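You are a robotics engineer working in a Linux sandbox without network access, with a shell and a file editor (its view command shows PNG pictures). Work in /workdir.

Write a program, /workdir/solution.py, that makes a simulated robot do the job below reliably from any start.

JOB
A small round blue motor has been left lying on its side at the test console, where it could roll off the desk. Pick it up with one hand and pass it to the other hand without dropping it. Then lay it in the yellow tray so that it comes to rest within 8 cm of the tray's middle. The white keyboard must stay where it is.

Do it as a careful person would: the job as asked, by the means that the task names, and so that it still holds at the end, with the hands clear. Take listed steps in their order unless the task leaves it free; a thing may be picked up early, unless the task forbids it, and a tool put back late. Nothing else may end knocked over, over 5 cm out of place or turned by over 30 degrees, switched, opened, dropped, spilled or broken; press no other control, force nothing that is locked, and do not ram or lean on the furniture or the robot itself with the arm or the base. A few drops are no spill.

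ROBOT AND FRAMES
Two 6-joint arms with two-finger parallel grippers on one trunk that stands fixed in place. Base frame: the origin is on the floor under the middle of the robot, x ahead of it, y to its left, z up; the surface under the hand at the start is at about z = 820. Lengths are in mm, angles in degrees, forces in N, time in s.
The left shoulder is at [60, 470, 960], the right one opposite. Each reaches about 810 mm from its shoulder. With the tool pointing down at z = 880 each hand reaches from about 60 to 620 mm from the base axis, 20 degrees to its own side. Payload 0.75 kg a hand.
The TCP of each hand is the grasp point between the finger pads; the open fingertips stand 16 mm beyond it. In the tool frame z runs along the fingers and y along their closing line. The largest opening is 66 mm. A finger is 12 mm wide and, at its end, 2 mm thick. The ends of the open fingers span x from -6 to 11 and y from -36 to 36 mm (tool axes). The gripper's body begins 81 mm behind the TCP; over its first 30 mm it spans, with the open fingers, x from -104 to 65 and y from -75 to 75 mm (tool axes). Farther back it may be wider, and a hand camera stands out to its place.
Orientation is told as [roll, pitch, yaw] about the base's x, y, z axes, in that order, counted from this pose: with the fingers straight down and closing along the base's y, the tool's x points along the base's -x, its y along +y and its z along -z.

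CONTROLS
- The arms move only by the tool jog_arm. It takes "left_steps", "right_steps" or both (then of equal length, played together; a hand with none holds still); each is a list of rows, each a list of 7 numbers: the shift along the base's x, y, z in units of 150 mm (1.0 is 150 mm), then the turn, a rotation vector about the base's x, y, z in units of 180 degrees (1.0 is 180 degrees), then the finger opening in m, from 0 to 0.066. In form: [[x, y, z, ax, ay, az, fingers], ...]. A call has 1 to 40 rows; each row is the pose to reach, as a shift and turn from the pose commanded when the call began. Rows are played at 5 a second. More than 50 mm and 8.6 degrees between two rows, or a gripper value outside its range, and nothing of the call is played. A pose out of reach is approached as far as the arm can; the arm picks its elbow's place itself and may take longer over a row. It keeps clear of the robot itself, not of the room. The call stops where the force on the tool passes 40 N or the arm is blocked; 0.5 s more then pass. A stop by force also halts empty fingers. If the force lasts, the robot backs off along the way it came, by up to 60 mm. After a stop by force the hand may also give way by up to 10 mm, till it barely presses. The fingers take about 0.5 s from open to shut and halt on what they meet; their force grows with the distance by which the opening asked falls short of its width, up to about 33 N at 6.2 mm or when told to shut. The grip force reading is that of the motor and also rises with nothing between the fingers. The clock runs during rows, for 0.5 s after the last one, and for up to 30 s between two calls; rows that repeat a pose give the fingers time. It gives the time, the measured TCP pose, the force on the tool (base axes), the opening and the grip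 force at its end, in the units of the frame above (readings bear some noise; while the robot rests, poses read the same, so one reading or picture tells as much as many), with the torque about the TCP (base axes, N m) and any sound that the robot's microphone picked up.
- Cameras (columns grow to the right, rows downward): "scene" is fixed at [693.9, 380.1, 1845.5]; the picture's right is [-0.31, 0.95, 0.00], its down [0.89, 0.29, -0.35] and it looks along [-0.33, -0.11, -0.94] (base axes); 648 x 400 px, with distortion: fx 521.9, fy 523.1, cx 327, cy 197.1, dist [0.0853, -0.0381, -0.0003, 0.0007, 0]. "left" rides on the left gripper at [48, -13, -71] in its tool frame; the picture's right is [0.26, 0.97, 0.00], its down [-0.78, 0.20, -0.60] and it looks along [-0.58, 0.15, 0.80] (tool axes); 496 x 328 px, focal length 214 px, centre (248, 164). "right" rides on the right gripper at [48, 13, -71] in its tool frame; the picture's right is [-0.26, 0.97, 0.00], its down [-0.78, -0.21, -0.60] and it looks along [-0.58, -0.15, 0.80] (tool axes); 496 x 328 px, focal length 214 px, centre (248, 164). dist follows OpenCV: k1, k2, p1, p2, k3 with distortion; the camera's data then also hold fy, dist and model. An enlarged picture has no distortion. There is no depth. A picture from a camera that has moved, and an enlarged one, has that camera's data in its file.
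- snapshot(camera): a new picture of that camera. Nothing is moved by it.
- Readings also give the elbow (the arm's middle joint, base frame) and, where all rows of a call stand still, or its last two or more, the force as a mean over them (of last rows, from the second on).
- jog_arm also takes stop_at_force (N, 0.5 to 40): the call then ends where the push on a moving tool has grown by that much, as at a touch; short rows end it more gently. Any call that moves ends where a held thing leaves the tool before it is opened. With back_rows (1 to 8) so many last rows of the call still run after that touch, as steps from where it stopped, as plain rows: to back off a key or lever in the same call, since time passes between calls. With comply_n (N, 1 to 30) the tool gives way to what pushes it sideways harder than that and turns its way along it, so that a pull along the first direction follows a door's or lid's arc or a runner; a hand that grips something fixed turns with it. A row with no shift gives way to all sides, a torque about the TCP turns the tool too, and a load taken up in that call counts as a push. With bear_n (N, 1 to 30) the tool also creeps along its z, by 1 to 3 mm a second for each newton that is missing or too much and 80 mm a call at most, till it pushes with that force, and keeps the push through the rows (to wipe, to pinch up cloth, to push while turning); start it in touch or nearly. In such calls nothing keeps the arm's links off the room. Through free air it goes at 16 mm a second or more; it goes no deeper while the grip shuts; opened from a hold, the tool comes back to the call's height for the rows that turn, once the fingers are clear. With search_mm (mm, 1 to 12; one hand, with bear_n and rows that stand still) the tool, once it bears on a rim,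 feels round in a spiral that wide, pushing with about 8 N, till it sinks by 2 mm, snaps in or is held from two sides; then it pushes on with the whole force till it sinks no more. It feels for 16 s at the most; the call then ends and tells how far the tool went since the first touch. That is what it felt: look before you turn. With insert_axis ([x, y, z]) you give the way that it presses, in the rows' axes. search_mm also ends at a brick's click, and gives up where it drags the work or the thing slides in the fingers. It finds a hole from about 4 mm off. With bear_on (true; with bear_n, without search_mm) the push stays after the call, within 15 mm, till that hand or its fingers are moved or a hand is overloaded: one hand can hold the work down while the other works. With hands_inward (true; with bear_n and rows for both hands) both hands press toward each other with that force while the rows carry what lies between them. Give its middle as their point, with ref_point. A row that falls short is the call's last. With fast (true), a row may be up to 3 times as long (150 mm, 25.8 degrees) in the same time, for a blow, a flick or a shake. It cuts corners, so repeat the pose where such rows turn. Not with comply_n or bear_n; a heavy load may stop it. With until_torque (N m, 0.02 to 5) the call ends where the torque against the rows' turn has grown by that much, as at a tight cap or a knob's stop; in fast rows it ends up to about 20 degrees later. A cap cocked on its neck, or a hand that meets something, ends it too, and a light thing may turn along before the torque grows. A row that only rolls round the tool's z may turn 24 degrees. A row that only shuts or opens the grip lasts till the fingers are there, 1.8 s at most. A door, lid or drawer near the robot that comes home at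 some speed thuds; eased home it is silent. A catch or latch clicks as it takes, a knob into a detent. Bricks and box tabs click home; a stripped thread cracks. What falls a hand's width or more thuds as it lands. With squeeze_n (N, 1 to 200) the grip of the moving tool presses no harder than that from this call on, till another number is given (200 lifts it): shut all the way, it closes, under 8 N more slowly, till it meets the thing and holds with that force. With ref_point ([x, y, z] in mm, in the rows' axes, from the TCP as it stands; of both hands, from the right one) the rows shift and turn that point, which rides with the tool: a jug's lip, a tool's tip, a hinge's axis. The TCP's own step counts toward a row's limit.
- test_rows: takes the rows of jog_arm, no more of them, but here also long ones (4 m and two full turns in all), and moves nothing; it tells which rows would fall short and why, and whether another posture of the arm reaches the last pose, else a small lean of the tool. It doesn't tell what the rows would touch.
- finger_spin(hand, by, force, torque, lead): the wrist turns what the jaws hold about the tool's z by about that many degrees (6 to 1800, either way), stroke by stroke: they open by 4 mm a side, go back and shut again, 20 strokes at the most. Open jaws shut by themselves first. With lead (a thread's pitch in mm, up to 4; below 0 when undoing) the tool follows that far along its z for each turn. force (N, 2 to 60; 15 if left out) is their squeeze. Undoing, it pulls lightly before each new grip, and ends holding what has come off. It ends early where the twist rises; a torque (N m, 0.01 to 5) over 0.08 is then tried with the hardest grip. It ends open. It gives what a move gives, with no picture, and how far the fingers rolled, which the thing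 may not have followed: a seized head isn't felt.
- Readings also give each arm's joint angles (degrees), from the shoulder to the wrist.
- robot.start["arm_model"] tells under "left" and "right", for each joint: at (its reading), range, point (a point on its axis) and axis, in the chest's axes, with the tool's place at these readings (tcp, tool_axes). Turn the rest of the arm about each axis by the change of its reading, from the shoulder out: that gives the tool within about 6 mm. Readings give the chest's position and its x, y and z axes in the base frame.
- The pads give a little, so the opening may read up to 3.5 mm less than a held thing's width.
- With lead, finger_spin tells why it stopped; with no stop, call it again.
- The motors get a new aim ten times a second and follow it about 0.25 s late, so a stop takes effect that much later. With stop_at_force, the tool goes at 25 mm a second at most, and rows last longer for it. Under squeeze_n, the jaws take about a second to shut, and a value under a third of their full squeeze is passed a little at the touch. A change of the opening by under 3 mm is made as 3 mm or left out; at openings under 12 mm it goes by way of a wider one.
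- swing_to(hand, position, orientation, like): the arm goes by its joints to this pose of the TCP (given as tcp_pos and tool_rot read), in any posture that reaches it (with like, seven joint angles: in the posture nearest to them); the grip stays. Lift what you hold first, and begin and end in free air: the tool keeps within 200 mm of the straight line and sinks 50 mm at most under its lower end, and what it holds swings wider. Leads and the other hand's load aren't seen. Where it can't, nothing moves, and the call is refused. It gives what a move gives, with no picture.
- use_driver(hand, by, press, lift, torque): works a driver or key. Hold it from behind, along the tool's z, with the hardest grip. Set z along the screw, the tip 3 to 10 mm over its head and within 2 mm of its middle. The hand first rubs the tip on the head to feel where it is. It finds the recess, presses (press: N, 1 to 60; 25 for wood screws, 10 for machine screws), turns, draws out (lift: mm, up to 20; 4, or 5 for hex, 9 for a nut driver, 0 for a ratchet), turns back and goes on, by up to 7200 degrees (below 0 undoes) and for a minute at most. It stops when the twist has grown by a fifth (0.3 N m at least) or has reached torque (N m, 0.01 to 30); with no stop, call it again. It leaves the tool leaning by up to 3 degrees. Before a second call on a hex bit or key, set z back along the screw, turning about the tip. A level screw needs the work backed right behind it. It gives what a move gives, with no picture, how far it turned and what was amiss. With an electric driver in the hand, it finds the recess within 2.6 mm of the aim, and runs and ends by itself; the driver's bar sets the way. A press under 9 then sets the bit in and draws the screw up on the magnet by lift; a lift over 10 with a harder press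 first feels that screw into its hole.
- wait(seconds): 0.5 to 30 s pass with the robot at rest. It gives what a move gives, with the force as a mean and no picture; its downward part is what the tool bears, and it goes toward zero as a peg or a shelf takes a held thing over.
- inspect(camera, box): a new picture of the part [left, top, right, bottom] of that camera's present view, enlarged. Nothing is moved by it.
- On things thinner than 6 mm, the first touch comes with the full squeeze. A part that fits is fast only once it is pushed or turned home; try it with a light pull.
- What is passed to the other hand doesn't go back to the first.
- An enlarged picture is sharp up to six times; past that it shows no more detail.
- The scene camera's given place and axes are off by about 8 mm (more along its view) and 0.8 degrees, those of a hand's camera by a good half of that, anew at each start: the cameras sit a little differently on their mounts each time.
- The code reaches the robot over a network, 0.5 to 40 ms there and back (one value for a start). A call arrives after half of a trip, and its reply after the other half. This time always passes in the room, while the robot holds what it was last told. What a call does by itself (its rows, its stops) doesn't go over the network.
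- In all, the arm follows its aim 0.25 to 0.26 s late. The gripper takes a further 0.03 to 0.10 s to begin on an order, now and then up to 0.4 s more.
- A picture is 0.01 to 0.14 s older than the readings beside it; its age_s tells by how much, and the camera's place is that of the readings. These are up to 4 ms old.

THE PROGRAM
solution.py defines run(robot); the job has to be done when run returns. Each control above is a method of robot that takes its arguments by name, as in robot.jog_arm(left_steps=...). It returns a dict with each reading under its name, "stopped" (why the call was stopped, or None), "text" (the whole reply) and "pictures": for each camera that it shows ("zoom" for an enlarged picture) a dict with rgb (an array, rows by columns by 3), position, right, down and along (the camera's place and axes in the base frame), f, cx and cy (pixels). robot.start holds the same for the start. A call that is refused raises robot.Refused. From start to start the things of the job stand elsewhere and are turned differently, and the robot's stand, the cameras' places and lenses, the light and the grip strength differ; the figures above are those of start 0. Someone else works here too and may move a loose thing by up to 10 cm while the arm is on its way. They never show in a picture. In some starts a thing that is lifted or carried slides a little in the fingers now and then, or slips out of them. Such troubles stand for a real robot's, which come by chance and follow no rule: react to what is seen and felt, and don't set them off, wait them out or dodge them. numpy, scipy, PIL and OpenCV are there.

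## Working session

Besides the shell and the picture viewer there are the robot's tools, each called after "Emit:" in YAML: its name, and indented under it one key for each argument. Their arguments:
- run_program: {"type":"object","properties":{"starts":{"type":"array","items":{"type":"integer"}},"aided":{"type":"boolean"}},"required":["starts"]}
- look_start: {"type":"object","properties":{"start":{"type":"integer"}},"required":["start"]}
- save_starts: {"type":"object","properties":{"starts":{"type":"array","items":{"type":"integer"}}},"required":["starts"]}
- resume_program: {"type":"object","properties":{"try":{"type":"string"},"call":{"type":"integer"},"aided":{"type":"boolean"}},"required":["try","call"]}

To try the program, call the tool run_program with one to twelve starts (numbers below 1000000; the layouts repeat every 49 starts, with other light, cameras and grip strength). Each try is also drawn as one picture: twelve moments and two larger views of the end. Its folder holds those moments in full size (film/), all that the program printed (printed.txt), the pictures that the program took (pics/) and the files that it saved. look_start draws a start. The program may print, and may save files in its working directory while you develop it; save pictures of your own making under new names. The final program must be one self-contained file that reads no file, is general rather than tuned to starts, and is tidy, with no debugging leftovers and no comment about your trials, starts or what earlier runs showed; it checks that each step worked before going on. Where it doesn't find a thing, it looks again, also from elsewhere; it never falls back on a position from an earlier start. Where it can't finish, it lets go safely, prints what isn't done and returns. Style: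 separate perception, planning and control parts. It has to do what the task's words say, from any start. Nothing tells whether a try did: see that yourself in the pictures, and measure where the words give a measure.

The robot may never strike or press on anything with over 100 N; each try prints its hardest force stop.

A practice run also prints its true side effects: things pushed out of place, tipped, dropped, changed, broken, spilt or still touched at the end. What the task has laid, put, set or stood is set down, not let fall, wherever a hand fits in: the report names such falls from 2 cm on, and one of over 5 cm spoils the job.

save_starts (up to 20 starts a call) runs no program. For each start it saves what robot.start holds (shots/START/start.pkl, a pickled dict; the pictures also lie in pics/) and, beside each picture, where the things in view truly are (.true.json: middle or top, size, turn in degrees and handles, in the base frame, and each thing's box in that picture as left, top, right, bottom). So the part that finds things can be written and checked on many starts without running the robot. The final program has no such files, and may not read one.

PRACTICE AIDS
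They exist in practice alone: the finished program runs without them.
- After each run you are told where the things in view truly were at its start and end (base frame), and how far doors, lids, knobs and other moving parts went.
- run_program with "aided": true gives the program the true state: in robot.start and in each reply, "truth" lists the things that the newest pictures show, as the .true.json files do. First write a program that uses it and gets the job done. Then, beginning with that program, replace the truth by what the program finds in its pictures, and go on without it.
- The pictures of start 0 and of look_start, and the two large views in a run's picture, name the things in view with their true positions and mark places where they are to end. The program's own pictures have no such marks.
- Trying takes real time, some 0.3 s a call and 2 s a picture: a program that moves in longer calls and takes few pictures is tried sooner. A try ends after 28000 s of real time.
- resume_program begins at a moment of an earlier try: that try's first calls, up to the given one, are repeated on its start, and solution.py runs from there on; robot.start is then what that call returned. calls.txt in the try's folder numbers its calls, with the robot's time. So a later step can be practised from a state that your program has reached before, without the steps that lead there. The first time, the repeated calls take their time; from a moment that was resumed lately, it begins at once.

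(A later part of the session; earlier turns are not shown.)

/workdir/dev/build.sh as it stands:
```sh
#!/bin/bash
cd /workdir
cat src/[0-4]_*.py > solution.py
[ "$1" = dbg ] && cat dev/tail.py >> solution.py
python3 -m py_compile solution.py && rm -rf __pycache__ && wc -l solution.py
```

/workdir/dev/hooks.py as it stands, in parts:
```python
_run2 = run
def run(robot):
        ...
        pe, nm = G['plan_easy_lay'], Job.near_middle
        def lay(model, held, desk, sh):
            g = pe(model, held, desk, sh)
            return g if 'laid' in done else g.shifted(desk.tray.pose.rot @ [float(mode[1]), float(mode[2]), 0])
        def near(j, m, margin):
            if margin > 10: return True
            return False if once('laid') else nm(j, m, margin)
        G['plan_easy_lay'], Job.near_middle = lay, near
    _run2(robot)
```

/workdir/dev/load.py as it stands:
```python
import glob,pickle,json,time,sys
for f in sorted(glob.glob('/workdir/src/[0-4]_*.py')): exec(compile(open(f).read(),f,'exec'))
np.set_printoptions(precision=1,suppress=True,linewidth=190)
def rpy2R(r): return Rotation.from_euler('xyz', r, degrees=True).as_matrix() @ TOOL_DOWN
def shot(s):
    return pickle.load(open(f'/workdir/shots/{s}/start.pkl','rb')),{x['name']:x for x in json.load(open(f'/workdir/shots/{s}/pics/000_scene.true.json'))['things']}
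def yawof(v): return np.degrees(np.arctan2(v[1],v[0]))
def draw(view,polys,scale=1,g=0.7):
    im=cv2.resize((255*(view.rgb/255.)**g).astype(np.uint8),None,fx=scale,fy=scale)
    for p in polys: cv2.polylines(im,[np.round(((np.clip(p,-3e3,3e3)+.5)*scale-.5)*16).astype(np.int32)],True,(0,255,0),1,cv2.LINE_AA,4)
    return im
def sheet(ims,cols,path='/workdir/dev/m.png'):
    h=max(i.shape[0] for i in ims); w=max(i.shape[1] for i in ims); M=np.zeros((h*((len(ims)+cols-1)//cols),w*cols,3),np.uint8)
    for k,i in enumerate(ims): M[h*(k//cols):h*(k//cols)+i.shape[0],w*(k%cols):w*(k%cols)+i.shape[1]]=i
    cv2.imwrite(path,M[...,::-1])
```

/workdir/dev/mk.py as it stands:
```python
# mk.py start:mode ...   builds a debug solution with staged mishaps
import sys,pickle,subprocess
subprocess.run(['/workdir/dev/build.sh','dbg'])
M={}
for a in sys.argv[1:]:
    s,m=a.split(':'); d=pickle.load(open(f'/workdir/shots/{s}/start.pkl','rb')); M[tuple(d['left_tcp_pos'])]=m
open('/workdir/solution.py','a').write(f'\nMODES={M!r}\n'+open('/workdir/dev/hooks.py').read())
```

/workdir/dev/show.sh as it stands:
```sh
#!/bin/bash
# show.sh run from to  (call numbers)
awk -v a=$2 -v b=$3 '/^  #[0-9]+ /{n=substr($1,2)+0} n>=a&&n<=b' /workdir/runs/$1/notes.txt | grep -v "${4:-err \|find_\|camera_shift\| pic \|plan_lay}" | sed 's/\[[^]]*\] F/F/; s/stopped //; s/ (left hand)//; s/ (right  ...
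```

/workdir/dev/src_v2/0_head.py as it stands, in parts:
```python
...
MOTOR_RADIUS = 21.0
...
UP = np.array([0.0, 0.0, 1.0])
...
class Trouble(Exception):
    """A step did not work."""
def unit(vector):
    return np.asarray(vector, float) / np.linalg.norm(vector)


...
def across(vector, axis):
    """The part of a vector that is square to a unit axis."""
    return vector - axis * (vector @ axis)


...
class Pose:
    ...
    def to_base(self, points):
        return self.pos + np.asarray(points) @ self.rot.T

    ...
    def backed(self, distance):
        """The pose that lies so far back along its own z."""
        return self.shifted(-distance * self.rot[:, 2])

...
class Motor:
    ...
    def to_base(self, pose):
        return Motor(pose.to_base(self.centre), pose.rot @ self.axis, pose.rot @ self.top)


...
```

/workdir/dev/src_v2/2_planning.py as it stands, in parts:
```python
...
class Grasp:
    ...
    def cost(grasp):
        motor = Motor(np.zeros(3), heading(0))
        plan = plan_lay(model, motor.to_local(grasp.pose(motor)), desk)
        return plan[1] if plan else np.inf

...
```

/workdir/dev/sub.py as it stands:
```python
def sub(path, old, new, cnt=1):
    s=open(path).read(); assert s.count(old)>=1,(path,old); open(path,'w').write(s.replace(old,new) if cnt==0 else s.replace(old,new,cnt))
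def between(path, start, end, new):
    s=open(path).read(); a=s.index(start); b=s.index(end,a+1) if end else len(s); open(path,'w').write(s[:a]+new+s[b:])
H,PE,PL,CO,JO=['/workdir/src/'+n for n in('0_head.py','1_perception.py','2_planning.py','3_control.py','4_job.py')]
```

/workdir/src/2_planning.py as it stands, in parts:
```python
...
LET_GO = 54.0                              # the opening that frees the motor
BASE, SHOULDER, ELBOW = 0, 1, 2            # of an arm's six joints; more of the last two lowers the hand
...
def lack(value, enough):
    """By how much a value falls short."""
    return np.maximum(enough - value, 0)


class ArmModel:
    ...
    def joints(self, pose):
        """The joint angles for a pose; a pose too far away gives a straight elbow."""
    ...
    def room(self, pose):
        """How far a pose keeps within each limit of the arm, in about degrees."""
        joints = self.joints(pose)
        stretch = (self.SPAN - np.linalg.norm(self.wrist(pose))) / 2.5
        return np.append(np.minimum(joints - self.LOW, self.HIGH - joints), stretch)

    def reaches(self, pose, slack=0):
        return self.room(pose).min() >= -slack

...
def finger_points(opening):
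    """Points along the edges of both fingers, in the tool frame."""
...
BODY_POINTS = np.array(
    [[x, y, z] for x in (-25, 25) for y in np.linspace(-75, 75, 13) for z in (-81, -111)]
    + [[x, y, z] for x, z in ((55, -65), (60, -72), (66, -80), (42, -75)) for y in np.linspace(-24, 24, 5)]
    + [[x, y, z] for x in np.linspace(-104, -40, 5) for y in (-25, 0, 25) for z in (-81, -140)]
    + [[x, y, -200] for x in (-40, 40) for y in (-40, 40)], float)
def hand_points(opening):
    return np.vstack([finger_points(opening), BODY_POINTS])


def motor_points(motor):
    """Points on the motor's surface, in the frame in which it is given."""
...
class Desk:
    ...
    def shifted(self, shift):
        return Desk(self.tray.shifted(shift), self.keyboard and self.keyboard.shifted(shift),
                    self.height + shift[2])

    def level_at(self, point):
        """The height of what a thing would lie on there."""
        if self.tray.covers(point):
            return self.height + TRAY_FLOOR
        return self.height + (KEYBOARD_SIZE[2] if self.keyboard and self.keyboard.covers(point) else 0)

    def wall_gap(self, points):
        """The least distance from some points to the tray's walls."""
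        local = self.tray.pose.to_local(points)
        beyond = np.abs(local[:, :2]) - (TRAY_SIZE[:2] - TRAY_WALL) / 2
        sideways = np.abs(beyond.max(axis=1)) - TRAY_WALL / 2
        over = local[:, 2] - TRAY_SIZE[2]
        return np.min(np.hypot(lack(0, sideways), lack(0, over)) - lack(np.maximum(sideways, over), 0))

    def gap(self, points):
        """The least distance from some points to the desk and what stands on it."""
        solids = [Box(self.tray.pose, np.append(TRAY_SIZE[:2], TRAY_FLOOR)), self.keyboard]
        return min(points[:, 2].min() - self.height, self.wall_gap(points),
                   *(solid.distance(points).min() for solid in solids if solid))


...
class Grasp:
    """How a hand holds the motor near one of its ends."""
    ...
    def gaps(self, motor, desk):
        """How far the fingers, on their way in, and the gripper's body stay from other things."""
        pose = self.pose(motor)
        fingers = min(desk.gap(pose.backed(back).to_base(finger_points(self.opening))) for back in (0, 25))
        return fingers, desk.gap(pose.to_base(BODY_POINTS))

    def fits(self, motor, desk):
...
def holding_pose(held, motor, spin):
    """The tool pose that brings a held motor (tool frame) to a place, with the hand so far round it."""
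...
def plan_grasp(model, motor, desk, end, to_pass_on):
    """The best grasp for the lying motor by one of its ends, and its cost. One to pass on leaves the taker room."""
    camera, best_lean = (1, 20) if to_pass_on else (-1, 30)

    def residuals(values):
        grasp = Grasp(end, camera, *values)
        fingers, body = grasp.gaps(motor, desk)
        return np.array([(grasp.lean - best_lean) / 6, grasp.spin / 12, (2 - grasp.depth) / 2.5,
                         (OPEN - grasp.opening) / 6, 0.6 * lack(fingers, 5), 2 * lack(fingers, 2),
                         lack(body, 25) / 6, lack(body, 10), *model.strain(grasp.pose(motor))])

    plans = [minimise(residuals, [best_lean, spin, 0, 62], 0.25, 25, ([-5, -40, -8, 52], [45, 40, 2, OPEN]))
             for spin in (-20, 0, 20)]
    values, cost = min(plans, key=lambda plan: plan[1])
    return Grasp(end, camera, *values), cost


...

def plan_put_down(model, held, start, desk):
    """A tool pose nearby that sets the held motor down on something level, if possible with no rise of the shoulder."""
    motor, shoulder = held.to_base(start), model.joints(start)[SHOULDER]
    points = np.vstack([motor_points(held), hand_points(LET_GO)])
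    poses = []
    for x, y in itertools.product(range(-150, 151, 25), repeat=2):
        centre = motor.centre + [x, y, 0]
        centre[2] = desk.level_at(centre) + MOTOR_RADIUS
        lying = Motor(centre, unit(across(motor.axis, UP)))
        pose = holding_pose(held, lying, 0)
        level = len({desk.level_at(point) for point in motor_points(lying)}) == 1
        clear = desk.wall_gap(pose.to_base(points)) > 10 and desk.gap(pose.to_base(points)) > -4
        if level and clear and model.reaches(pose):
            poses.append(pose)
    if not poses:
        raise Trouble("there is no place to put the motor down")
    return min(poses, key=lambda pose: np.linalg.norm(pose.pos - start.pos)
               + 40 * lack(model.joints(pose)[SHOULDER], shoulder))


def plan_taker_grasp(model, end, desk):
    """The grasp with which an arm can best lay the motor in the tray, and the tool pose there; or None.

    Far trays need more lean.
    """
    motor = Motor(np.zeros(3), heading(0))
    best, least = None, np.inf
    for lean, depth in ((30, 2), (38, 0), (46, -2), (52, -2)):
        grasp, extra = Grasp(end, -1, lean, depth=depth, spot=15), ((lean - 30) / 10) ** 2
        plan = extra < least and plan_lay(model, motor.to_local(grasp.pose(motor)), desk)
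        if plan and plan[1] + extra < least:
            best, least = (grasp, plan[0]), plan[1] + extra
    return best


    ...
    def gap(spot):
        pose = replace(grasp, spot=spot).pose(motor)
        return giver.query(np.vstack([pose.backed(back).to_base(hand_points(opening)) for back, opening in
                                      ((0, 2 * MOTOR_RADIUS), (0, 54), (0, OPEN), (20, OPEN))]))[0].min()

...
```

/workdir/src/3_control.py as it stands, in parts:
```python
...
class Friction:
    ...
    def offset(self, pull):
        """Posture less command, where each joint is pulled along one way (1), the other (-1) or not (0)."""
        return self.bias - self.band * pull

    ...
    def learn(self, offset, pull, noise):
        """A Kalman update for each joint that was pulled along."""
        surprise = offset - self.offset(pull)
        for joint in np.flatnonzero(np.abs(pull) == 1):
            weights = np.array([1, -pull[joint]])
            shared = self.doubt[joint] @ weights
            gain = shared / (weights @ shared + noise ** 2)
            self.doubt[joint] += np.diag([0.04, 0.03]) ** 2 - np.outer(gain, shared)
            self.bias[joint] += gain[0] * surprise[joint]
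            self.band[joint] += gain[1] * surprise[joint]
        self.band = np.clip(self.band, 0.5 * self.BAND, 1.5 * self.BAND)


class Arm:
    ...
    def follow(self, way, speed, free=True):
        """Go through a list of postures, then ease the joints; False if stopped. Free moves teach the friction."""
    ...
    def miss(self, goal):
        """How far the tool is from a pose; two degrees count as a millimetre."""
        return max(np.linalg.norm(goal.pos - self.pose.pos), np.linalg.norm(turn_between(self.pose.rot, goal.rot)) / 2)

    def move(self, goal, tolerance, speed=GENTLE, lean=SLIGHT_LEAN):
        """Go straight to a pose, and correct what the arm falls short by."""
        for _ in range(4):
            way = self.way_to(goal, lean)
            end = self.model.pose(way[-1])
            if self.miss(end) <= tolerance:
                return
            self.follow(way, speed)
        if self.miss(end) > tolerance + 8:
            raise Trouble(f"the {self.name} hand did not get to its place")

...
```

View /workdir/runs/025_start20/film.png

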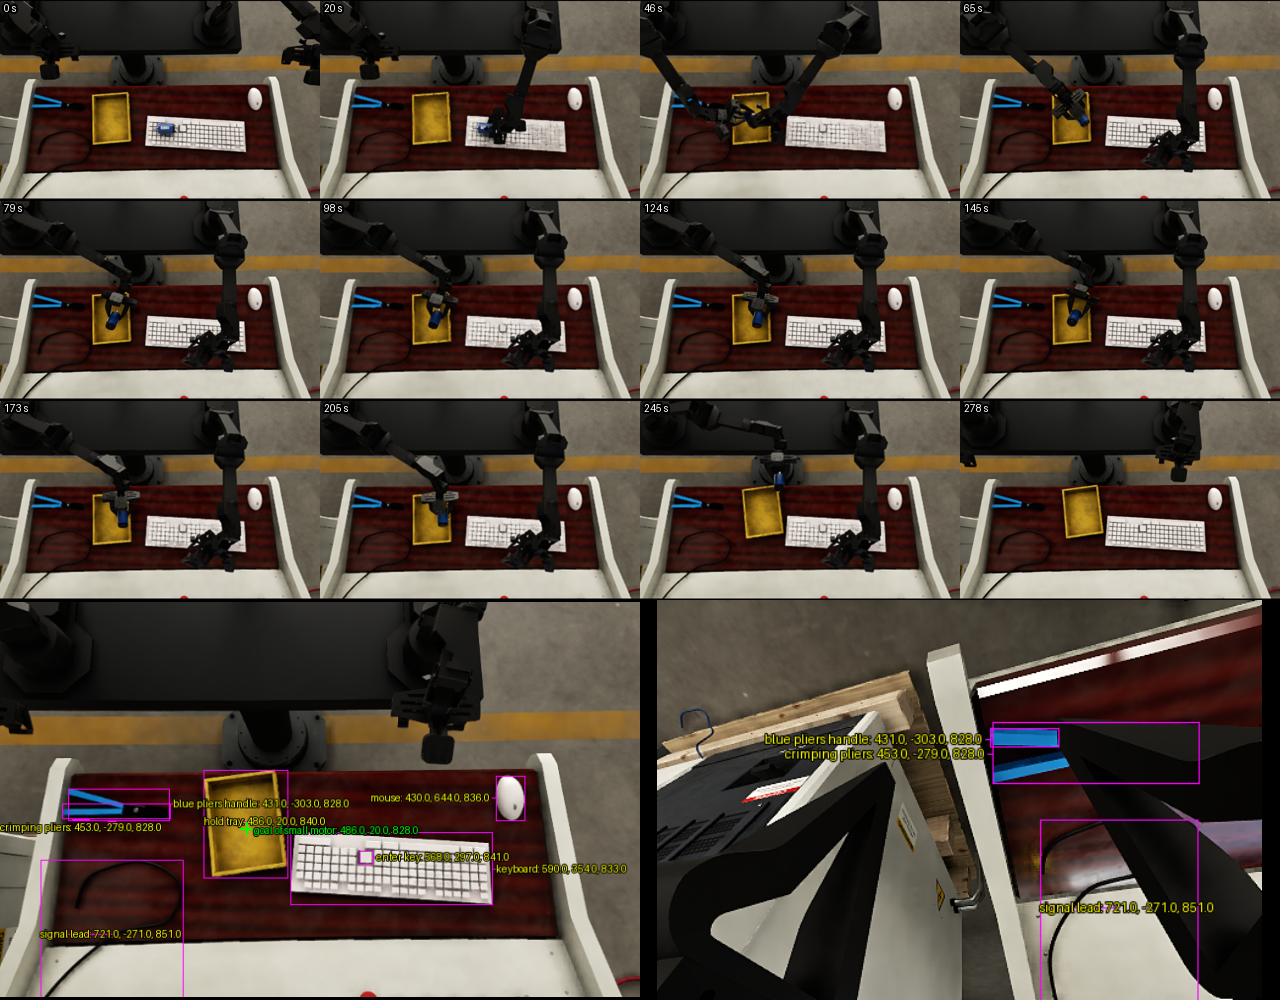

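```bash
cd /workdir && W=140 dev/show.sh 025_start4 33 103 "find_[tk]\|camera_shift\|err \|plan_lay\|stand_clear" | sed 's/ hold  / T/; s/ small / /' | cut -c1-112 | head -150
```

```text
  #33 t61.2 r n6 [532.6,-65.9,1001.9] F[15.2,8.1,4.2] w66.0 sh45.7 el45.9 
 travel right P([330.,-400.,1030.] z[0.,0.,-10.]) DB([557.5,-57.2,820.] yaw-4.7 up[0.,0.]) 25
  #34 t66.5 r n24 [328.8,-399.8,1031.2] F[-1.9,-1.1,1.6] w66.0 sh-14.9 el111.5 
SURVEY
  #35 pic s scene [559.,-112.,847.] y179.0 t76 T[570.,-65.,840.] y176.0 t0
  find_lying_motor -> M([556.5,-108.,855.4] yaw178.9 tilt0.1)
PICK_UP M([556.,-109.5,849.] yaw178.9 tilt0.1)
  plan_grasp -> (G(e1 a-5 s40 d-8.0 w63 sp18.0) 6150.23)
  plan_grasp -> (G(e-1 a34 s-39 d-8.0 w52 sp18.0) 203.26)
  plan_grasp -> (G(e1 a5 s-34 d1.1 w57 sp18.0) 320.63)
  plan_grasp -> (G(e-1 a16 s-6 d0.2 w65 sp18.0) 34.68)
 travel right P([515.2,-113.3,951.7] z[2.7,-1.,-9.6]) DB([557.,-59.9,820.] yaw-4.5 up[0.,0.]) 12
  #36 t77.4 r n40 [513.2,-132.9,961.6] F[-19.9,-18.9,-5.9] w66.0 sh40.5 el48.7 
  #37 t79.9 r n10 [515.,-112.5,949.9] F[9.,9.3,3.3] w66.0 sh44.0 el44.7 
  #38 pic s right [559.,-112.,847.] y179.0 t76 T[570.,-65.,840.] y176.0 t0
  find_motor_near -> M([567.4,-113.1,849.] yaw176.7 tilt4.9)
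  plan_grasp -> (G(e-1 a24 s-6 d1.3 w65 sp18.0) 35.36)
CLOSE_IN right G(e-1 a24 s-6 d1.3 w65 sp18.0) M([567.4,-113.1,849.] yaw176.7 tilt4.9) 45.00
  #39 t83.8 r n14 [533.3,-107.7,890.7] F[-4.9,-5.7,-2.8] w66.0 sh48.5 el48.2 
  #40 pic s right [559.,-112.,847.] y179.0 t76 T[570.,-65.,840.] y176.0 t0
  find_motor_near -> M([567.,-114.1,849.4] yaw176.6 tilt4.2)
  #41 t84.7 r n1 [533.5,-107.4,890.8] F[3.,1.9,0.3] w66.0 sh48.5 el48.2 
CLOSE_IN right G(e-1 a24 s-6 d1.3 w65 sp18.0) M([567.,-114.1,849.4] yaw176.6 tilt4.2) 0
  #42 t87.4 r n11 [549.9,-107.2,870.5] F[-22.5,-16.7,7.2] w66.0 sh50.7 el48.7 
  #43 t89.5 r n8 [550.8,-107.2,870.7] F[-5.9,0.7,17.1] w66.0 sh48.8 el52.5 
  #44 t91.6 r n8 [551.6,-107.,870.6] F[-10.8,-4.2,16.5] w66.0 sh50.6 el48.8 
  #45 t93.8 r n8 [551.6,-107.4,870.9] F[6.7,12.9,25.] w66.0 sh48.8 el52.5 
PRINT Trouble: the right hand did not get to its place.
CLEAR_HANDS
  #46 t96.3 r n10 [534.,-104.5,913.] F[0.1,1.6,4.3] w66.0 sh48.8 el43.7 
  #47 t98.0 r n6 [534.1,-103.2,916.5] F[-5.6,-4.5,2.2] w66.0 sh49.1 el42.4 
  #48 t100.5 r n9 [533.1,-103.7,992.1] F[-9.1,-7.1,-1.] w66.0 sh49.8 el26.5 
 travel right P([330.,-400.,1030.] z[0.,0.,-10.]) DB([557.,-59.9,820.] yaw-4.5 up[0.,0.]) 25
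  #49 t109.0 r n40 [348.5,-392.,1027.1] F[13.6,5.4,4.4] w66.0 sh-10.4 el107.9 
  #50 t111.3 r n9 [330.9,-400.7,1022.6] F[-1.6,-1.,-0.7] w66.0 sh-13.6 el112.0 
 travel left P([330.,400.,1030.] z[0.,0.,-10.]) DB([557.,-59.9,820.] yaw-4.5 up[0.,0.]) 25
SURVEY
  #51 pic s scene [567.,-112.,847.] y180.0 t76 T[578.,-65.,840.] y177.0 t0
  find_lying_motor -> M([565.1,-108.,855.2] yaw179.8 tilt-0.3)
PICK_UP M([564.7,-109.5,849.] yaw179.8 tilt-0.3)
  plan_grasp -> (G(e1 a-5 s40 d-8.0 w66 sp18.0) 6735.77)
  plan_grasp -> (G(e-1 a36 s-40 d-8.0 w52 sp18.0) 336.28)
  plan_grasp -> (G(e1 a1 s-27 d-2.8 w60 sp18.0) 326.53)
  plan_grasp -> (G(e-1 a18 s-3 d0.7 w65 sp18.0) 50.18)
 travel right P([518.8,-118.1,951.] z[3.2,-0.6,-9.5]) DB([565.,-60.,820.] yaw-4.3 up[0.,0.]) 12
  #52 t121.7 r n40 [515.9,-135.6,952.4] F[-17.9,-16.3,-3.8] w66.0 sh37.5 el56.1 
  #53 t124.3 r n10 [517.7,-116.1,940.2] F[16.8,15.5,1.9] w66.0 sh41.0 el52.3 
  #54 pic s right [567.,-112.,847.] y180.0 t76 T[578.,-65.,840.] y177.0 t0
  find_motor_near -> M([575.1,-114.2,846.5] yaw176.7 tilt2.8)
  plan_grasp -> (G(e-1 a21 s-6 d-0.1 w65 sp18.0) 44.04)
CLOSE_IN right G(e-1 a21 s-6 d-0.1 w65 sp18.0) M([575.1,-114.2,846.5] yaw176.7 tilt2.8) 45.00
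  #55 t127.9 r n13 [543.4,-111.4,891.8] F[-14.9,-13.4,-3.6] w66.0 sh50.5 el44.2 
  #56 pic s right [567.,-112.,847.] y180.0 t76 T[578.,-65.,840.] y177.0 t0
  find_motor_near -> M([575.9,-114.2,848.5] yaw176.7 tilt2.4)
  #57 t128.7 r n1 [543.5,-111.3,892.] F[-13.5,-13.3,-3.8] w66.0 sh50.5 el44.2 
CLOSE_IN right G(e-1 a21 s-6 d-0.1 w65 sp18.0) M([575.9,-114.2,848.5] yaw176.7 tilt2.4) 0
  #58 t131.4 r n11 [560.4,-107.7,870.5] F[8.6,11.6,13.8] w66.0 sh53.8 el42.3 
  #59 t133.6 r n8 [560.1,-108.,870.9] F[2.9,6.4,17.8] w66.0 sh52.2 el45.6 
  #60 t135.7 r n8 [560.4,-107.9,870.7] F[2.5,4.5,16.2] w66.0 sh53.5 el42.9 
  #61 t137.8 r n8 [559.7,-108.6,871.3] F[-17.1,-10.7,15.4] w65.8 sh51.4 el47.0 
PRINT Trouble: the right hand did not get to its place.
CLEAR_HANDS
  #62 t140.4 r n10 [541.6,-104.7,912.8] F[7.4,8.1,5.1] w66.0 sh51.5 el38.3 
  #63 t142.1 r n6 [543.,-102.2,921.8] F[2.8,4.8,6.3] w66.0 sh51.5 el36.5 
  #64 t144.7 r n10 [543.,-102.5,989.5] F[3.9,4.8,6.] w66.0 sh51.7 el26.2 
 travel right P([330.,-400.,1030.] z[0.,0.,-10.]) DB([565.,-60.,820.] yaw-4.3 up[0.,0.]) 25
  #65 t153.2 r n40 [347.9,-392.7,1029.8] F[13.8,5.1,5.3] w66.0 sh-10.7 el107.6 
  #66 t155.6 r n9 [329.5,-400.3,1024.7] F[-8.7,-3.1,-4.1] w66.0 sh-14.0 el111.8 
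 travel left P([330.,400.,1030.] z[0.,0.,-10.]) DB([565.,-60.,820.] yaw-4.3 up[0.,0.]) 25
SURVEY
  #67 pic s scene [573.,-111.,847.] y180.0 t75 T[583.,-63.,840.] y177.0 t0
  find_lying_motor -> M([570.2,-106.3,855.3] yaw179.4 tilt-0.0)
PICK_UP M([569.8,-107.8,849.] yaw179.4 tilt-0.0)
  plan_grasp -> (G(e1 a-5 s40 d-8.0 w66 sp18.0) 7311.10)
  plan_grasp -> (G(e-1 a37 s-40 d-8.0 w52 sp18.0) 395.78)
  plan_grasp -> (G(e1 a2 s-35 d1.1 w57 sp18.0) 318.96)
  plan_grasp -> (G(e-1 a21 s-6 d-0.2 w66 sp18.0) 33.76)
 travel right P([519.1,-111.1,949.2] z[3.6,-1.,-9.3]) DB([569.7,-58.3,820.] yaw-3.7 up[0.,0.]) 12
  #68 t166.4 r n40 [519.2,-129.2,948.] F[-18.6,-19.,-5.3] w66.0 sh39.6 el53.8 
  #69 t168.9 r n10 [519.,-108.6,934.3] F[19.,18.8,1.9] w66.0 sh43.1 el50.4 
  #70 t170.8 r n7 [519.3,-112.4,947.6] F[15.8,15.5,3.] w66.0 sh43.0 el48.0 
  #71 pic s right [573.,-111.,847.] y180.0 t75 T[583.,-63.,840.] y177.0 t0
  find_motor_near -> M([581.7,-112.2,847.1] yaw176.9 tilt0.4)
  plan_grasp -> (G(e-1 a21 s-6 d-0.1 w65 sp18.0) 42.94)
CLOSE_IN right G(e-1 a21 s-6 d-0.1 w65 sp18.0) M([581.7,-112.2,847.1] yaw176.9 tilt0.4) 45.00
  #72 t174.7 r n14 [547.8,-106.1,889.4] F[20.9,18.5,1.2] w66.0 sh51.0 el44.3 
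  #73 pic s right [573.,-111.,847.] y180.0 t75 T[583.,-63.,840.] y177.0 t0
  find_motor_near -> M([581.5,-112.8,848.4] yaw177.0 tilt0.4)
  #74 t175.5 r n1 [547.8,-106.1,889.5] F[14.7,13.,-0.8] w66.0 sh50.9 el44.3 
CLOSE_IN right G(e-1 a21 s-6 d-0.1 w65 sp18.0) M([581.5,-112.8,848.4] yaw177.0 tilt0.4) 0
  #75 t178.2 r n11 [565.4,-111.7,852.4] F[15.6,13.2,-0.1] w66.0 sh55.3 el43.2 
  #76 t179.9 r n5 [562.3,-111.9,848.2] F[2.8,2.,-3.4] w66.0 sh55.3 el43.8 
  #77 pic s right [573.,-110.,847.] y180.0 t76 T[583.,-63.,840.] y177.0 t0
  find_motor_near -> M([584.,-113.5,848.7] yaw176.5 tilt0.3)
  #78 t181.6 r n5 [565.2,-112.7,847.8] F[3.2,1.9,-3.3] w66.0 sh55.3 el44.1 
  #79 pic s right [573.,-110.,847.] y180.0 t76 T[583.,-63.,840.] y177.0 t0
  find_motor_near -> M([582.1,-113.1,848.7] yaw176.6 tilt0.4)
 grasp right M([582.1,-113.1,848.7] yaw176.6 tilt0.4)
  #80 t182.7 r n1 [565.8,-113.8,847.9] F[8.6,7.,-1.7] w50.2 sh55.2 el44.1 
  #81 t188.2 r n1 [565.4,-113.9,848.] F[-4.,-5.8,-5.3] w49.2 sh55.3 el44.0 
  #82 t193.7 r n1 [565.5,-113.8,847.8] F[16.9,13.5,-0.2] w48.0 sh55.2 el44.1 
  #83 t196.8 r n13 [563.2,-114.,897.4] F[9.9,9.4,-5.8] w47.8 sh55.2 el34.4 
PASS_OVER right left
  #84 pic s right [569.,-110.,898.] y177.0 t91 T[580.,-57.,889.] y177.0 t2
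  find_motor_near -> M([579.5,-111.5,897.1] yaw173.8 tilt2.8)
  held M([15.2,-3.5,5.3] yaw-177.1 tilt-22.6) drift [12.3,-5.3,-0.3]
  plan_taker_grasp -> (G(e1 a46 s0 d-2.0 w66 sp15) P([554.,-55.9,856.4] z[4.8,-4.5,-7.5]))
  plan_pass -> (P([593.5,-45.1,927.] z[0.9,8.3,-5.5]) G(e1 a46 s-90 d-2.0 w66 sp15))
 travel right P([593.5,-45.1,927.] z[0.9,8.3,-5.5]) DB([569.7,-58.3,820.] yaw-3.7 up[0.,0.]) 10
  #85 t206.2 r n40 [583.6,-43.2,927.8] F[2.1,1.6,-1.1] w47.0 sh55.2 el38.1 
  #86 t210.4 r n18 [595.2,-47.4,924.4] F[-2.3,-1.7,-6.9] w46.5 sh55.2 el43.4 
  #87 pic s right [588.,-48.,921.] y-17.0 t124 T[570.,-81.,881.] y-18.0 t34
  find_motor_near -> M([582.5,-49.4,926.9] yaw-21.2 tilt-2.8)
  held M([12.2,-2.3,-4.3] yaw179.3 tilt-10.2) drift [12.3,-5.3,-0.3]
 travel left P([521.5,26.9,985.5] z[4.8,-6.8,-5.5]) DB([569.7,-58.3,820.] yaw-3.7 up[0.,0.]) 12
  #88 t216.4 l n26 [520.9,25.6,983.3] F[5.9,-4.4,1.] w66.0 sh28.6 el81.1 
  #89 pic s left [589.,-48.,923.] y-17.0 t125 T[570.,-80.,882.] y-19.0 t35
  find_motor_near -> None
PRINT Trouble: the left hand does not see the motor where it should be.
PASS_OVER right left
  #90 pic s right [589.,-48.,923.] y-17.0 t125 T[570.,-80.,882.] y-19.0 t35
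  find_motor_near -> M([582.2,-48.1,928.2] yaw-18.6 tilt-6.2)
  held M([12.9,-2.,-2.9] yaw-179.6 tilt-6.1) drift [12.3,-5.3,-0.3]
  plan_taker_grasp -> (G(e1 a46 s0 d-2.0 w66 sp15) P([554.,-55.9,856.4] z[4.8,-4.5,-7.5]))
  plan_pass -> (P([612.9,-26.7,924.4] z[2.8,7.5,-6.]) G(e1 a46 s-90 d-2.0 w66 sp15))
 travel right P([612.9,-26.7,924.4] z[2.8,7.5,-6.]) DB([569.7,-58.3,820.] yaw-3.7 up[0.,0.]) 10
  #91 t219.3 r n7 [610.9,-23.7,928.9] F[21.6,12.9,-1.8] w45.5 sh55.1 el41.6 
  #92 pic s right [604.,-24.,927.] y-25.0 t124 T[583.,-54.,885.] y-26.0 t34
  find_motor_near -> M([597.3,-22.4,930.7] yaw-26.0 tilt-4.2)
  held M([13.1,-2.,-3.8] yaw-178.8 tilt-2.3) drift [12.3,-5.3,-0.3]
 travel left P([544.5,58.9,990.4] z[4.,-7.2,-5.6]) DB([569.7,-58.3,820.] yaw-3.7 up[0.,0.]) 12
  #93 t221.4 l n7 [543.5,60.,990.3] F[-4.,1.2,-4.1] w66.0 sh28.4 el80.0 
  #94 pic s left [605.,-24.,927.] y-25.0 t124 T[583.,-54.,885.] y-26.0 t34
  find_motor_near -> None
PRINT Trouble: the left hand does not see the motor where it should be.
PUT_DOWN
  #95 pic s right [605.,-24.,927.] y-25.0 t124 T[583.,-54.,885.] y-26.0 t34
  find_motor_near -> M([597.4,-22.9,930.5] yaw-26.0 tilt-4.4)
  held M([13.2,-2.,-3.9] yaw-178.7 tilt-2.2) drift [12.3,-5.3,-0.3]
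  #96 pic s scene [605.,-24.,927.] y-25.0 t124 T[583.,-54.,885.] y-26.0 t34
  #97 pic i scene [605.,-24.,927.] y-25.0 t124 T[583.,-54.,884.] y-26.0 t35
  find_motor_near -> None
  lined DB([579.8,-69.5,819.7] yaw-26.4 up[0.,0.]) drift [12.3,-5.3,-0.3]
 travel right P([461.2,-175.7,891.] z[-1.1,-0.3,-9.9]) DB([567.5,-64.2,820.] yaw-26.4 up[0.,0.]) 12
 climb
  #98 t224.4 r n11 [619.9,-19.4,960.6] F[13.6,7.6,1.6] w45.5 sh55.0 el37.4 in row 5:  at 40 N 
  #99 t225.2 r n0 [619.1,-19.1,961.2] F[-2.6,-1.,-5.6] w45.5 sh55.0 el37.3 
  #100 t227.1 r n6 [611.2,-23.8,932.8] F[3.8,1.5,-3.5] w0.0 sh54.9 el41.2 
PRINT Trouble: the motor slipped out of the right hand.
PUT_DOWN
```

```bash
cd /workdir && cat > dev/e1.py <<'E'
exec(open('/workdir/dev/sub.py').read())
between(PL,'def plan_put_down(','def plan_taker_grasp(','''def plan_put_down(model, held, start, desk):
    """A tool pose that sets the held motor down as it is turned: in the tray, or else right below the hand."""
    motor, shoulder = held.to_base(start), model.joints(start)[SHOULDER]
    points = np.vstack([motor_points(held), hand_points(LET_GO)])
    places = [desk.tray.pose.to_base([x, y, 0]) for x in range(-60, 61, 20) for y in range(-40, 41, 20)]
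    if motor.centre[0] > desk.tray.pose.pos[0] - 40:
        places.append(motor.centre)
    options = []
    for place in places:
        lying = Motor(across(place, UP) + (desk.level_at(place) + MOTOR_RADIUS) * UP, unit(across(motor.axis, UP)))
        pose = holding_pose(held, lying, 0)
        level = len({desk.level_at(point) for point in motor_points(lying)}) == 1
        clear = desk.wall_gap(pose.to_base(points)) > 10 and desk.gap(pose.to_base(points)) > -4
        if level and clear and model.reaches(pose):
            rise = lack(model.joints(pose)[SHOULDER], shoulder)
            options.append((np.linalg.norm(across(place - desk.tray.pose.pos, UP)) + 40 * rise, pose))
    if not options:
        raise Trouble("there is no safe place to put the motor down")
    return min(options, key=lambda option: option[0])[1]


''')
sub(PL,'''        """How far the fingers, on their way in, and the gripper's body stay from other things."""
        pose = self.pose(motor)
        fingers = min(desk.gap(pose.backed(back).to_base(finger_points(self.opening))) for back in (0, 25))
        return fingers, desk.gap(pose.to_base(BODY_POINTS))
''','''        """How far the fingers, as they come in and close, and the gripper's body stay from other things."""
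        pose = self.pose(motor)
        fingers = [pose.backed(back).to_base(finger_points(opening))
                   for back, opening in ((25, self.opening), (0, self.opening), (0, 2 * MOTOR_RADIUS + 6))]
        return desk.gap(np.vstack(fingers)), desk.gap(pose.to_base(BODY_POINTS))
''')
sub(PL,'''    """The best grasp for the lying motor by one of its ends, and its cost. One to pass on leaves the taker room."""
    camera, best_lean = (1, 20) if to_pass_on else (-1, 30)
''','''    """The best grasp for the lying motor by one of its ends, and its cost.

    One to pass on leaves the taker room. The hand that lays the motor is better off at the shaft's end,
    where the cap does not hide the can from its camera.
    """
    camera, best_lean = (1, 20) if to_pass_on else (-1, 30)
''')
sub(PL,'''    return Grasp(end, camera, *values), cost
''','''    return Grasp(end, camera, *values), cost + 10 * (end != camera)
''')
sub(CO,'''        surprise = offset - self.offset(pull)
''','''        surprise = np.clip(offset - self.offset(pull), -1, 1)
''')
sub(CO,'''            if self.miss(end) <= tolerance:
                return
            self.follow(way, speed)
        if''','''            before = self.miss(end)
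            if before <= tolerance:
                return
            if self.follow(way, speed) and self.miss(end) > max(before - 3, tolerance + 8):
                break
        if''')
sub('/workdir/dev/hooks.py','''            g = pe(model, held, desk, sh)
            return g if 'laid' in done else g.shifted(desk.tray.pose.rot @ [float(mode[1]), float(mode[2]), 0])
''','''            return pe(model, held, desk if 'laid' in done else desk.shifted(desk.tray.pose.rot @ [float(mode[1]), float(mode[2]), 0]), sh)
''')
sub('/workdir/dev/hooks.py','''    _run2(robot)''','''    if mode[0] == 'tray':
        pe = G['plan_easy_lay']; k = []
        def lay(model, held, desk, sh):
            k.append(1)
            return pe(model, held, desk.shifted(np.array([float(mode[1]), float(mode[2]), 0]) * (len(k) < 2)), sh)
        G['plan_easy_lay'] = lay
    _run2(robot)''')
E
python3 dev/e1.py; python3 dev/t_plan.py | awk '{print $1,$4,$5}' | tr '\n' ';'; python3 dev/mk.py 4:slipP 20:off/0/35 22:slipP 23:slipR/0.8 24:tray/70/40 26:giveup/L
```

```text
0 pick 54/45;1 pick 47/57;2 pick 37/75;3 pick 48/54;4 pick 56/41;5 pick 49/54;6 pick 48/54;7 pick 56/40;8 pick 55/43;9 pick 53/47;10 pick 54/45;11 pick 48/56;12 pick 36/77;13 pick 56/41;14 pick 53/45;15 pick 55/43;16 pick 56/41;17 pick 56/40;18 pick 56/41;19 pick 57/40;20 pick 43/65;21 pick 52/48;22 pick 52/48;23 pick 38/74;24 pick 48/55;25 pick 54/44;26 pick 35/78;27 pick 57/39;28 pick 36/78;29 pick 33/82;30 pick 55/44;31 pick 52/47;32 pick 57/40;33 pick 59/37;34 pick 53/47;35 pick 60/35;36 pick 55/43;37 pick 46/59;38 pick 52/48;1518 solution.py
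```

Emit:
run_program:
  starts: [4,20,22,23,24,26]
  aided: true

```text
start 4: the program ran to its end; ended at 173 s after 69 calls; force stops 0; side effects: none; picture: runs/026_start4/film.png
truly, at the start (base frame, mm): small motor middle [649.0, 184.0, 863.0], turned -90.0 degrees; hold tray middle [570.0, -62.0, 840.0], turned 176.0 degrees; keyboard middle [670.0, 330.0, 833.0], turned -94.0 degrees; mouse middle [510.0, 620.0, 836.0], turned -90.0 degrees; blue pliers handle middle [511.0, -327.0, 828.0], turned to 0.0 degrees (shut 0.0, open 16.0); crimping pliers middle [533.0, -303.0, 828.0], turned 82.0 degrees
truly, at the end (base frame, mm): small motor middle [586.0, -115.0, 847.0], turned 176.0 degrees; hold tray middle [571.0, -68.0, 840.0], turned 176.0 degrees; keyboard middle [670.0, 330.0, 833.0], turned -94.0 degrees; blue pliers handle middle [511.0, -327.0, 828.0], turned to 0.0 degrees (shut 0.0, open 16.0); crimping pliers middle [533.0, -303.0, 828.0], turned 82.0 degrees; mouse middle [510.0, 620.0, 836.0], turned -90.0 degrees; enter key middle [648.0, 273.0, 841.0], slid to -0.0 (shut 0.0, open 4.0)
truly, parts that move: blue pliers handle turns from 0 (shut) to 16 (open) degrees: 0 at the start, 0 to 0 on the way, 0 at the end; enter key slides from 0 (shut) to 4 (open) mm: -0 at the start, -0 to -0 on the way, -0 at the end; console emergency stop slides from 0 (shut) to 8 (open) mm: 0 at the start, 0 to 0 on the way, 0 at the end
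MODE ['slipP']
Trouble: the right hand does not see the motor where it should be.
Trouble: the motor slipped out of the left hand.
Trouble: the motor lay too close to a wall to be gripped.
Trouble: the motor lay too close to a wall to be gripped.
Trouble: the right hand cannot reach the motor.
Trouble: the right hand cannot reach the motor.
Not done: the motor has not been passed to the other hand and laid near the middle of the tray.

start 20: the program ran to its end; ended at 151 s after 94 calls; force stops 0; side effects: none; picture: runs/026_start20/film.png
truly, at the start (base frame, mm): small motor middle [569.0, 208.0, 863.0], turned -90.0 degrees; hold tray middle [516.0, -30.0, 840.0], turned -176.0 degrees; keyboard middle [590.0, 354.0, 833.0], turned -94.0 degrees; mouse middle [430.0, 644.0, 836.0], turned -90.0 degrees; blue pliers handle middle [431.0, -303.0, 828.0], turned to 0.0 degrees (shut 0.0, open 16.0); crimping pliers middle [453.0, -279.0, 828.0], turned 82.0 degrees
truly, at the end (base frame, mm): small motor middle [521.0, -30.0, 847.0], turned -177.0 degrees; hold tray middle [517.0, -27.0, 840.0], turned -176.0 degrees; keyboard middle [590.0, 354.0, 833.0], turned -94.0 degrees; enter key middle [568.0, 297.0, 841.0], slid to -0.0 (shut 0.0, open 4.0); mouse middle [430.0, 644.0, 836.0], turned -90.0 degrees; crimping pliers middle [453.0, -279.0, 828.0], turned 82.0 degrees; blue pliers handle middle [431.0, -303.0, 828.0], turned to 0.0 degrees (shut 0.0, open 16.0)
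truly, parts that move: blue pliers handle turns from 0 (shut) to 16 (open) degrees: 0 at the start, 0 to 0 on the way, 0 at the end; enter key slides from 0 (shut) to 4 (open) mm: -0 at the start, -0 to -0 on the way, -0 at the end; console emergency stop slides from 0 (shut) to 8 (open) mm: 0 at the start, 0 to 0 on the way, 0 at the end; slower button slides from 0 (shut) to 4 (open) mm: -0 at the start, -0 to -0 on the way, -0 at the end; console enable switch turns from 0 (shut) to 90 (open) degrees: 90 at the start, 90 to 90 on the way, 90 at the end; faster button slides from 0 (shut) to 4 (open) mm: -0 at the start, -0 to -0 on the way, -0 at the end
MODE ['off', '0', '35']
The motor lies 41 mm from the tray's middle.
Trouble: the motor does not rest near the tray's middle.
The motor lies 6 mm from the tray's middle.
Done: the motor has been picked up, passed and laid in the tray.

start 22: the program ran to its end; ended at 179 s after 89 calls; force stops 0; side effects: none; picture: runs/026_start22/film.png
truly, at the start (base frame, mm): small motor middle [599.0, 184.0, 863.0], turned -90.0 degrees; hold tray middle [586.0, -30.0, 840.0], turned -159.0 degrees; keyboard middle [620.0, 330.0, 833.0], turned -94.0 degrees; mouse middle [460.0, 620.0, 836.0], turned -90.0 degrees; crimping pliers middle [483.0, -303.0, 828.0], turned 82.0 degrees; blue pliers handle middle [461.0, -327.0, 828.0], turned to 0.0 degrees (shut 0.0, open 16.0); signal lead middle [721.0, -321.0, 851.0]
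truly, at the end (base frame, mm): small motor middle [591.0, -34.0, 847.0], turned -40.0 degrees; hold tray middle [586.0, -30.0, 840.0], turned -159.0 degrees; keyboard middle [620.0, 330.0, 833.0], turned -94.0 degrees; signal lead middle [721.0, -321.0, 851.0]; crimping pliers middle [483.0, -303.0, 828.0], turned 82.0 degrees; blue pliers handle middle [461.0, -327.0, 828.0], turned to 0.0 degrees (shut 0.0, open 16.0)
truly, parts that move: blue pliers handle turns from 0 (shut) to 16 (open) degrees: 0 at the start, 0 to 0 on the way, 0 at the end; enter key slides from 0 (shut) to 4 (open) mm: -0 at the start, -0 to -0 on the way, -0 at the end; console emergency stop slides from 0 (shut) to 8 (open) mm: 0 at the start, 0 to 0 on the way, 0 at the end; stop button slides from 0 (shut) to 4 (open) mm: -0 at the start, -0 to -0 on the way, -0 at the end; start button slides from 0 (shut) to 4 (open) mm: -0 at the start, -0 to -0 on the way, -0 at the end; faster button slides from 0 (shut) to 4 (open) mm: -0 at the start, -0 to -0 on the way, -0 at the end; slower button slides from 0 (shut) to 4 (open) mm: -0 at the start, -0 to -0 on the way, -0 at the end; console enable switch turns from 0 (shut) to 90 (open) degrees: 90 at the start, 90 to 90 on the way, 90 at the end
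MODE ['slipP']
Trouble: the right hand does not see the motor where it should be.
Trouble: the motor slipped out of the left hand.
The motor lies 5 mm from the tray's middle.
Done: the motor has been picked up, passed and laid in the tray.

start 23: the program ran to its end; ended at 214 s after 114 calls; force stops 1, the hardest at 40 N; side effects: none; picture: runs/026_start23/film.png
truly, at the start (base frame, mm): small motor middle [550.0, 234.0, 863.0], turned -90.0 degrees; hold tray middle [515.0, 26.0, 840.0], turned -1.0 degrees; keyboard middle [571.0, 380.0, 833.0], turned -94.0 degrees; blue pliers handle middle [412.0, -277.0, 828.0], turned to 0.0 degrees (shut 0.0, open 16.0); crimping pliers middle [434.0, -253.0, 828.0], turned 82.0 degrees; enter key middle [549.0, 323.0, 841.0], slid to -0.0 (shut 0.0, open 4.0)
truly, at the end (base frame, mm): small motor middle [513.0, 43.0, 847.0], turned -144.0 degrees; hold tray middle [514.0, 28.0, 840.0], turned -1.0 degrees; keyboard middle [571.0, 380.0, 833.0], turned -94.0 degrees; enter key middle [549.0, 323.0, 841.0], slid to -0.0 (shut 0.0, open 4.0); mouse middle [411.0, 670.0, 836.0], turned -90.0 degrees; crimping pliers middle [434.0, -253.0, 828.0], turned 82.0 degrees
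truly, parts that move: blue pliers handle turns from 0 (shut) to 16 (open) degrees: 0 at the start, 0 to 0 on the way, 0 at the end; enter key slides from 0 (shut) to 4 (open) mm: -0 at the start, -0 to -0 on the way, -0 at the end; console emergency stop slides from 0 (shut) to 8 (open) mm: 0 at the start, 0 to 0 on the way, 0 at the end; stop button slides from 0 (shut) to 4 (open) mm: -0 at the start, -0 to -0 on the way, -0 at the end; start button slides from 0 (shut) to 4 (open) mm: -0 at the start, -0 to -0 on the way, -0 at the end; faster button slides from 0 (shut) to 4 (open) mm: -0 at the start, -0 to -0 on the way, -0 at the end; slower button slides from 0 (shut) to 4 (open) mm: -0 at the start, -0 to -0 on the way, -0 at the end; console enable switch turns from 0 (shut) to 90 (open) degrees: 90 at the start, 90 to 90 on the way, 90 at the end
MODE ['slipR', '0.8']
Trouble: swing_to was refused: it found no way there; nothing moved.
Trouble: the right hand did not get to its place.
Trouble: the motor slipped out of the right hand.
The motor lies 19 mm from the tray's middle.
Done: the motor has been picked up, passed and laid in the tray.

start 24: the program ran to its end; ended at 102 s after 65 calls; force stops 0; side effects: none; picture: runs/026_start24/film.png
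truly, at the start (base frame, mm): small motor middle [583.0, 184.0, 863.0], turned -90.0 degrees; hold tray middle [497.0, -74.0, 840.0], turned 174.0 degrees; keyboard middle [604.0, 330.0, 833.0], turned -94.0 degrees; mouse middle [444.0, 620.0, 836.0], turned -90.0 degrees; crimping pliers middle [467.0, -303.0, 828.0], turned 82.0 degrees; blue pliers handle middle [445.0, -327.0, 828.0], turned to 0.0 degrees (shut 0.0, open 16.0); signal lead middle [771.0, -321.0, 851.0]
truly, at the end (base frame, mm): small motor middle [506.0, -80.0, 847.0], turned 143.0 degrees; hold tray middle [497.0, -74.0, 840.0], turned 174.0 degrees; keyboard middle [604.0, 330.0, 833.0], turned -94.0 degrees; enter key middle [582.0, 273.0, 841.0], slid to -0.0 (shut 0.0, open 4.0); console emergency stop middle [904.0, 235.0, 915.0], slid to 0.0 (shut 0.0, open 8.0); stop button middle [914.0, 300.0, 896.0], slid to -0.0 (shut 0.0, open 4.0); start button middle [914.0, 355.0, 896.0], slid to -0.0 (shut 0.0, open 4.0); faster button middle [914.0, 410.0, 896.0], slid to -0.0 (shut 0.0, open 4.0); slower button middle [914.0, 465.0, 896.0], slid to -0.0 (shut 0.0, open 4.0); crimping pliers middle [467.0, -303.0, 828.0], turned 82.0 degrees; blue pliers handle middle [445.0, -327.0, 828.0], turned to 0.0 degrees (shut 0.0, open 16.0)
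truly, parts that move: blue pliers handle turns from 0 (shut) to 16 (open) degrees: 0 at the start, 0 to 0 on the way, 0 at the end; enter key slides from 0 (shut) to 4 (open) mm: -0 at the start, -0 to -0 on the way, -0 at the end; console emergency stop slides from 0 (shut) to 8 (open) mm: 0 at the start, 0 to 0 on the way, 0 at the end; stop button slides from 0 (shut) to 4 (open) mm: -0 at the start, -0 to -0 on the way, -0 at the end; start button slides from 0 (shut) to 4 (open) mm: -0 at the start, -0 to -0 on the way, -0 at the end; faster button slides from 0 (shut) to 4 (open) mm: -0 at the start, -0 to -0 on the way, -0 at the end; slower button slides from 0 (shut) to 4 (open) mm: -0 at the start, -0 to -0 on the way, -0 at the end; console enable switch turns from 0 (shut) to 90 (open) degrees: 90 at the start, 90 to 90 on the way, 90 at the end
MODE ['tray', '70', '40']
The motor lies 10 mm from the tray's middle.
Done: the motor has been picked up, passed and laid in the tray.

start 26: the program ran to its end; ended at 149 s after 88 calls; force stops 0; side effects: motor was dropped, not set down; picture: runs/026_start26/film.png
truly, at the start (base frame, mm): small motor middle [538.0, 234.0, 863.0], turned -90.0 degrees; hold tray middle [445.0, -8.0, 840.0], turned -93.0 degrees; keyboard middle [559.0, 380.0, 833.0], turned -94.0 degrees; mouse middle [399.0, 670.0, 836.0], turned -90.0 degrees; crimping pliers middle [422.0, -253.0, 828.0], turned 82.0 degrees; blue pliers handle middle [400.0, -277.0, 828.0], turned to 0.0 degrees (shut 0.0, open 16.0)
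truly, at the end (base frame, mm): small motor middle [463.0, -56.0, 847.0], turned -128.0 degrees; hold tray middle [445.0, -8.0, 840.0], turned -93.0 degrees; keyboard middle [559.0, 380.0, 833.0], turned -94.0 degrees; blue pliers handle middle [400.0, -277.0, 828.0], turned to 0.0 degrees (shut 0.0, open 16.0); crimping pliers middle [422.0, -253.0, 828.0], turned 82.0 degrees; enter key middle [537.0, 323.0, 841.0], slid to -0.0 (shut 0.0, open 4.0); mouse middle [399.0, 670.0, 836.0], turned -90.0 degrees
truly, parts that move: blue pliers handle turns from 0 (shut) to 16 (open) degrees: 0 at the start, 0 to 0 on the way, 0 at the end; enter key slides from 0 (shut) to 4 (open) mm: -0 at the start, -0 to -0 on the way, -0 at the end; console emergency stop slides from 0 (shut) to 8 (open) mm: 0 at the start, 0 to 0 on the way, 0 at the end
MODE ['giveup', 'L']
Trouble: staged.
Trouble: staged.
Trouble: staged.
Trouble: staged.
Trouble: staged.
Trouble: staged.
Trouble: there is no safe place to put the motor down.
Trouble: there is no safe place to put the motor down.
Not done: the motor has not been passed to the other hand and laid near the middle of the tray.
```

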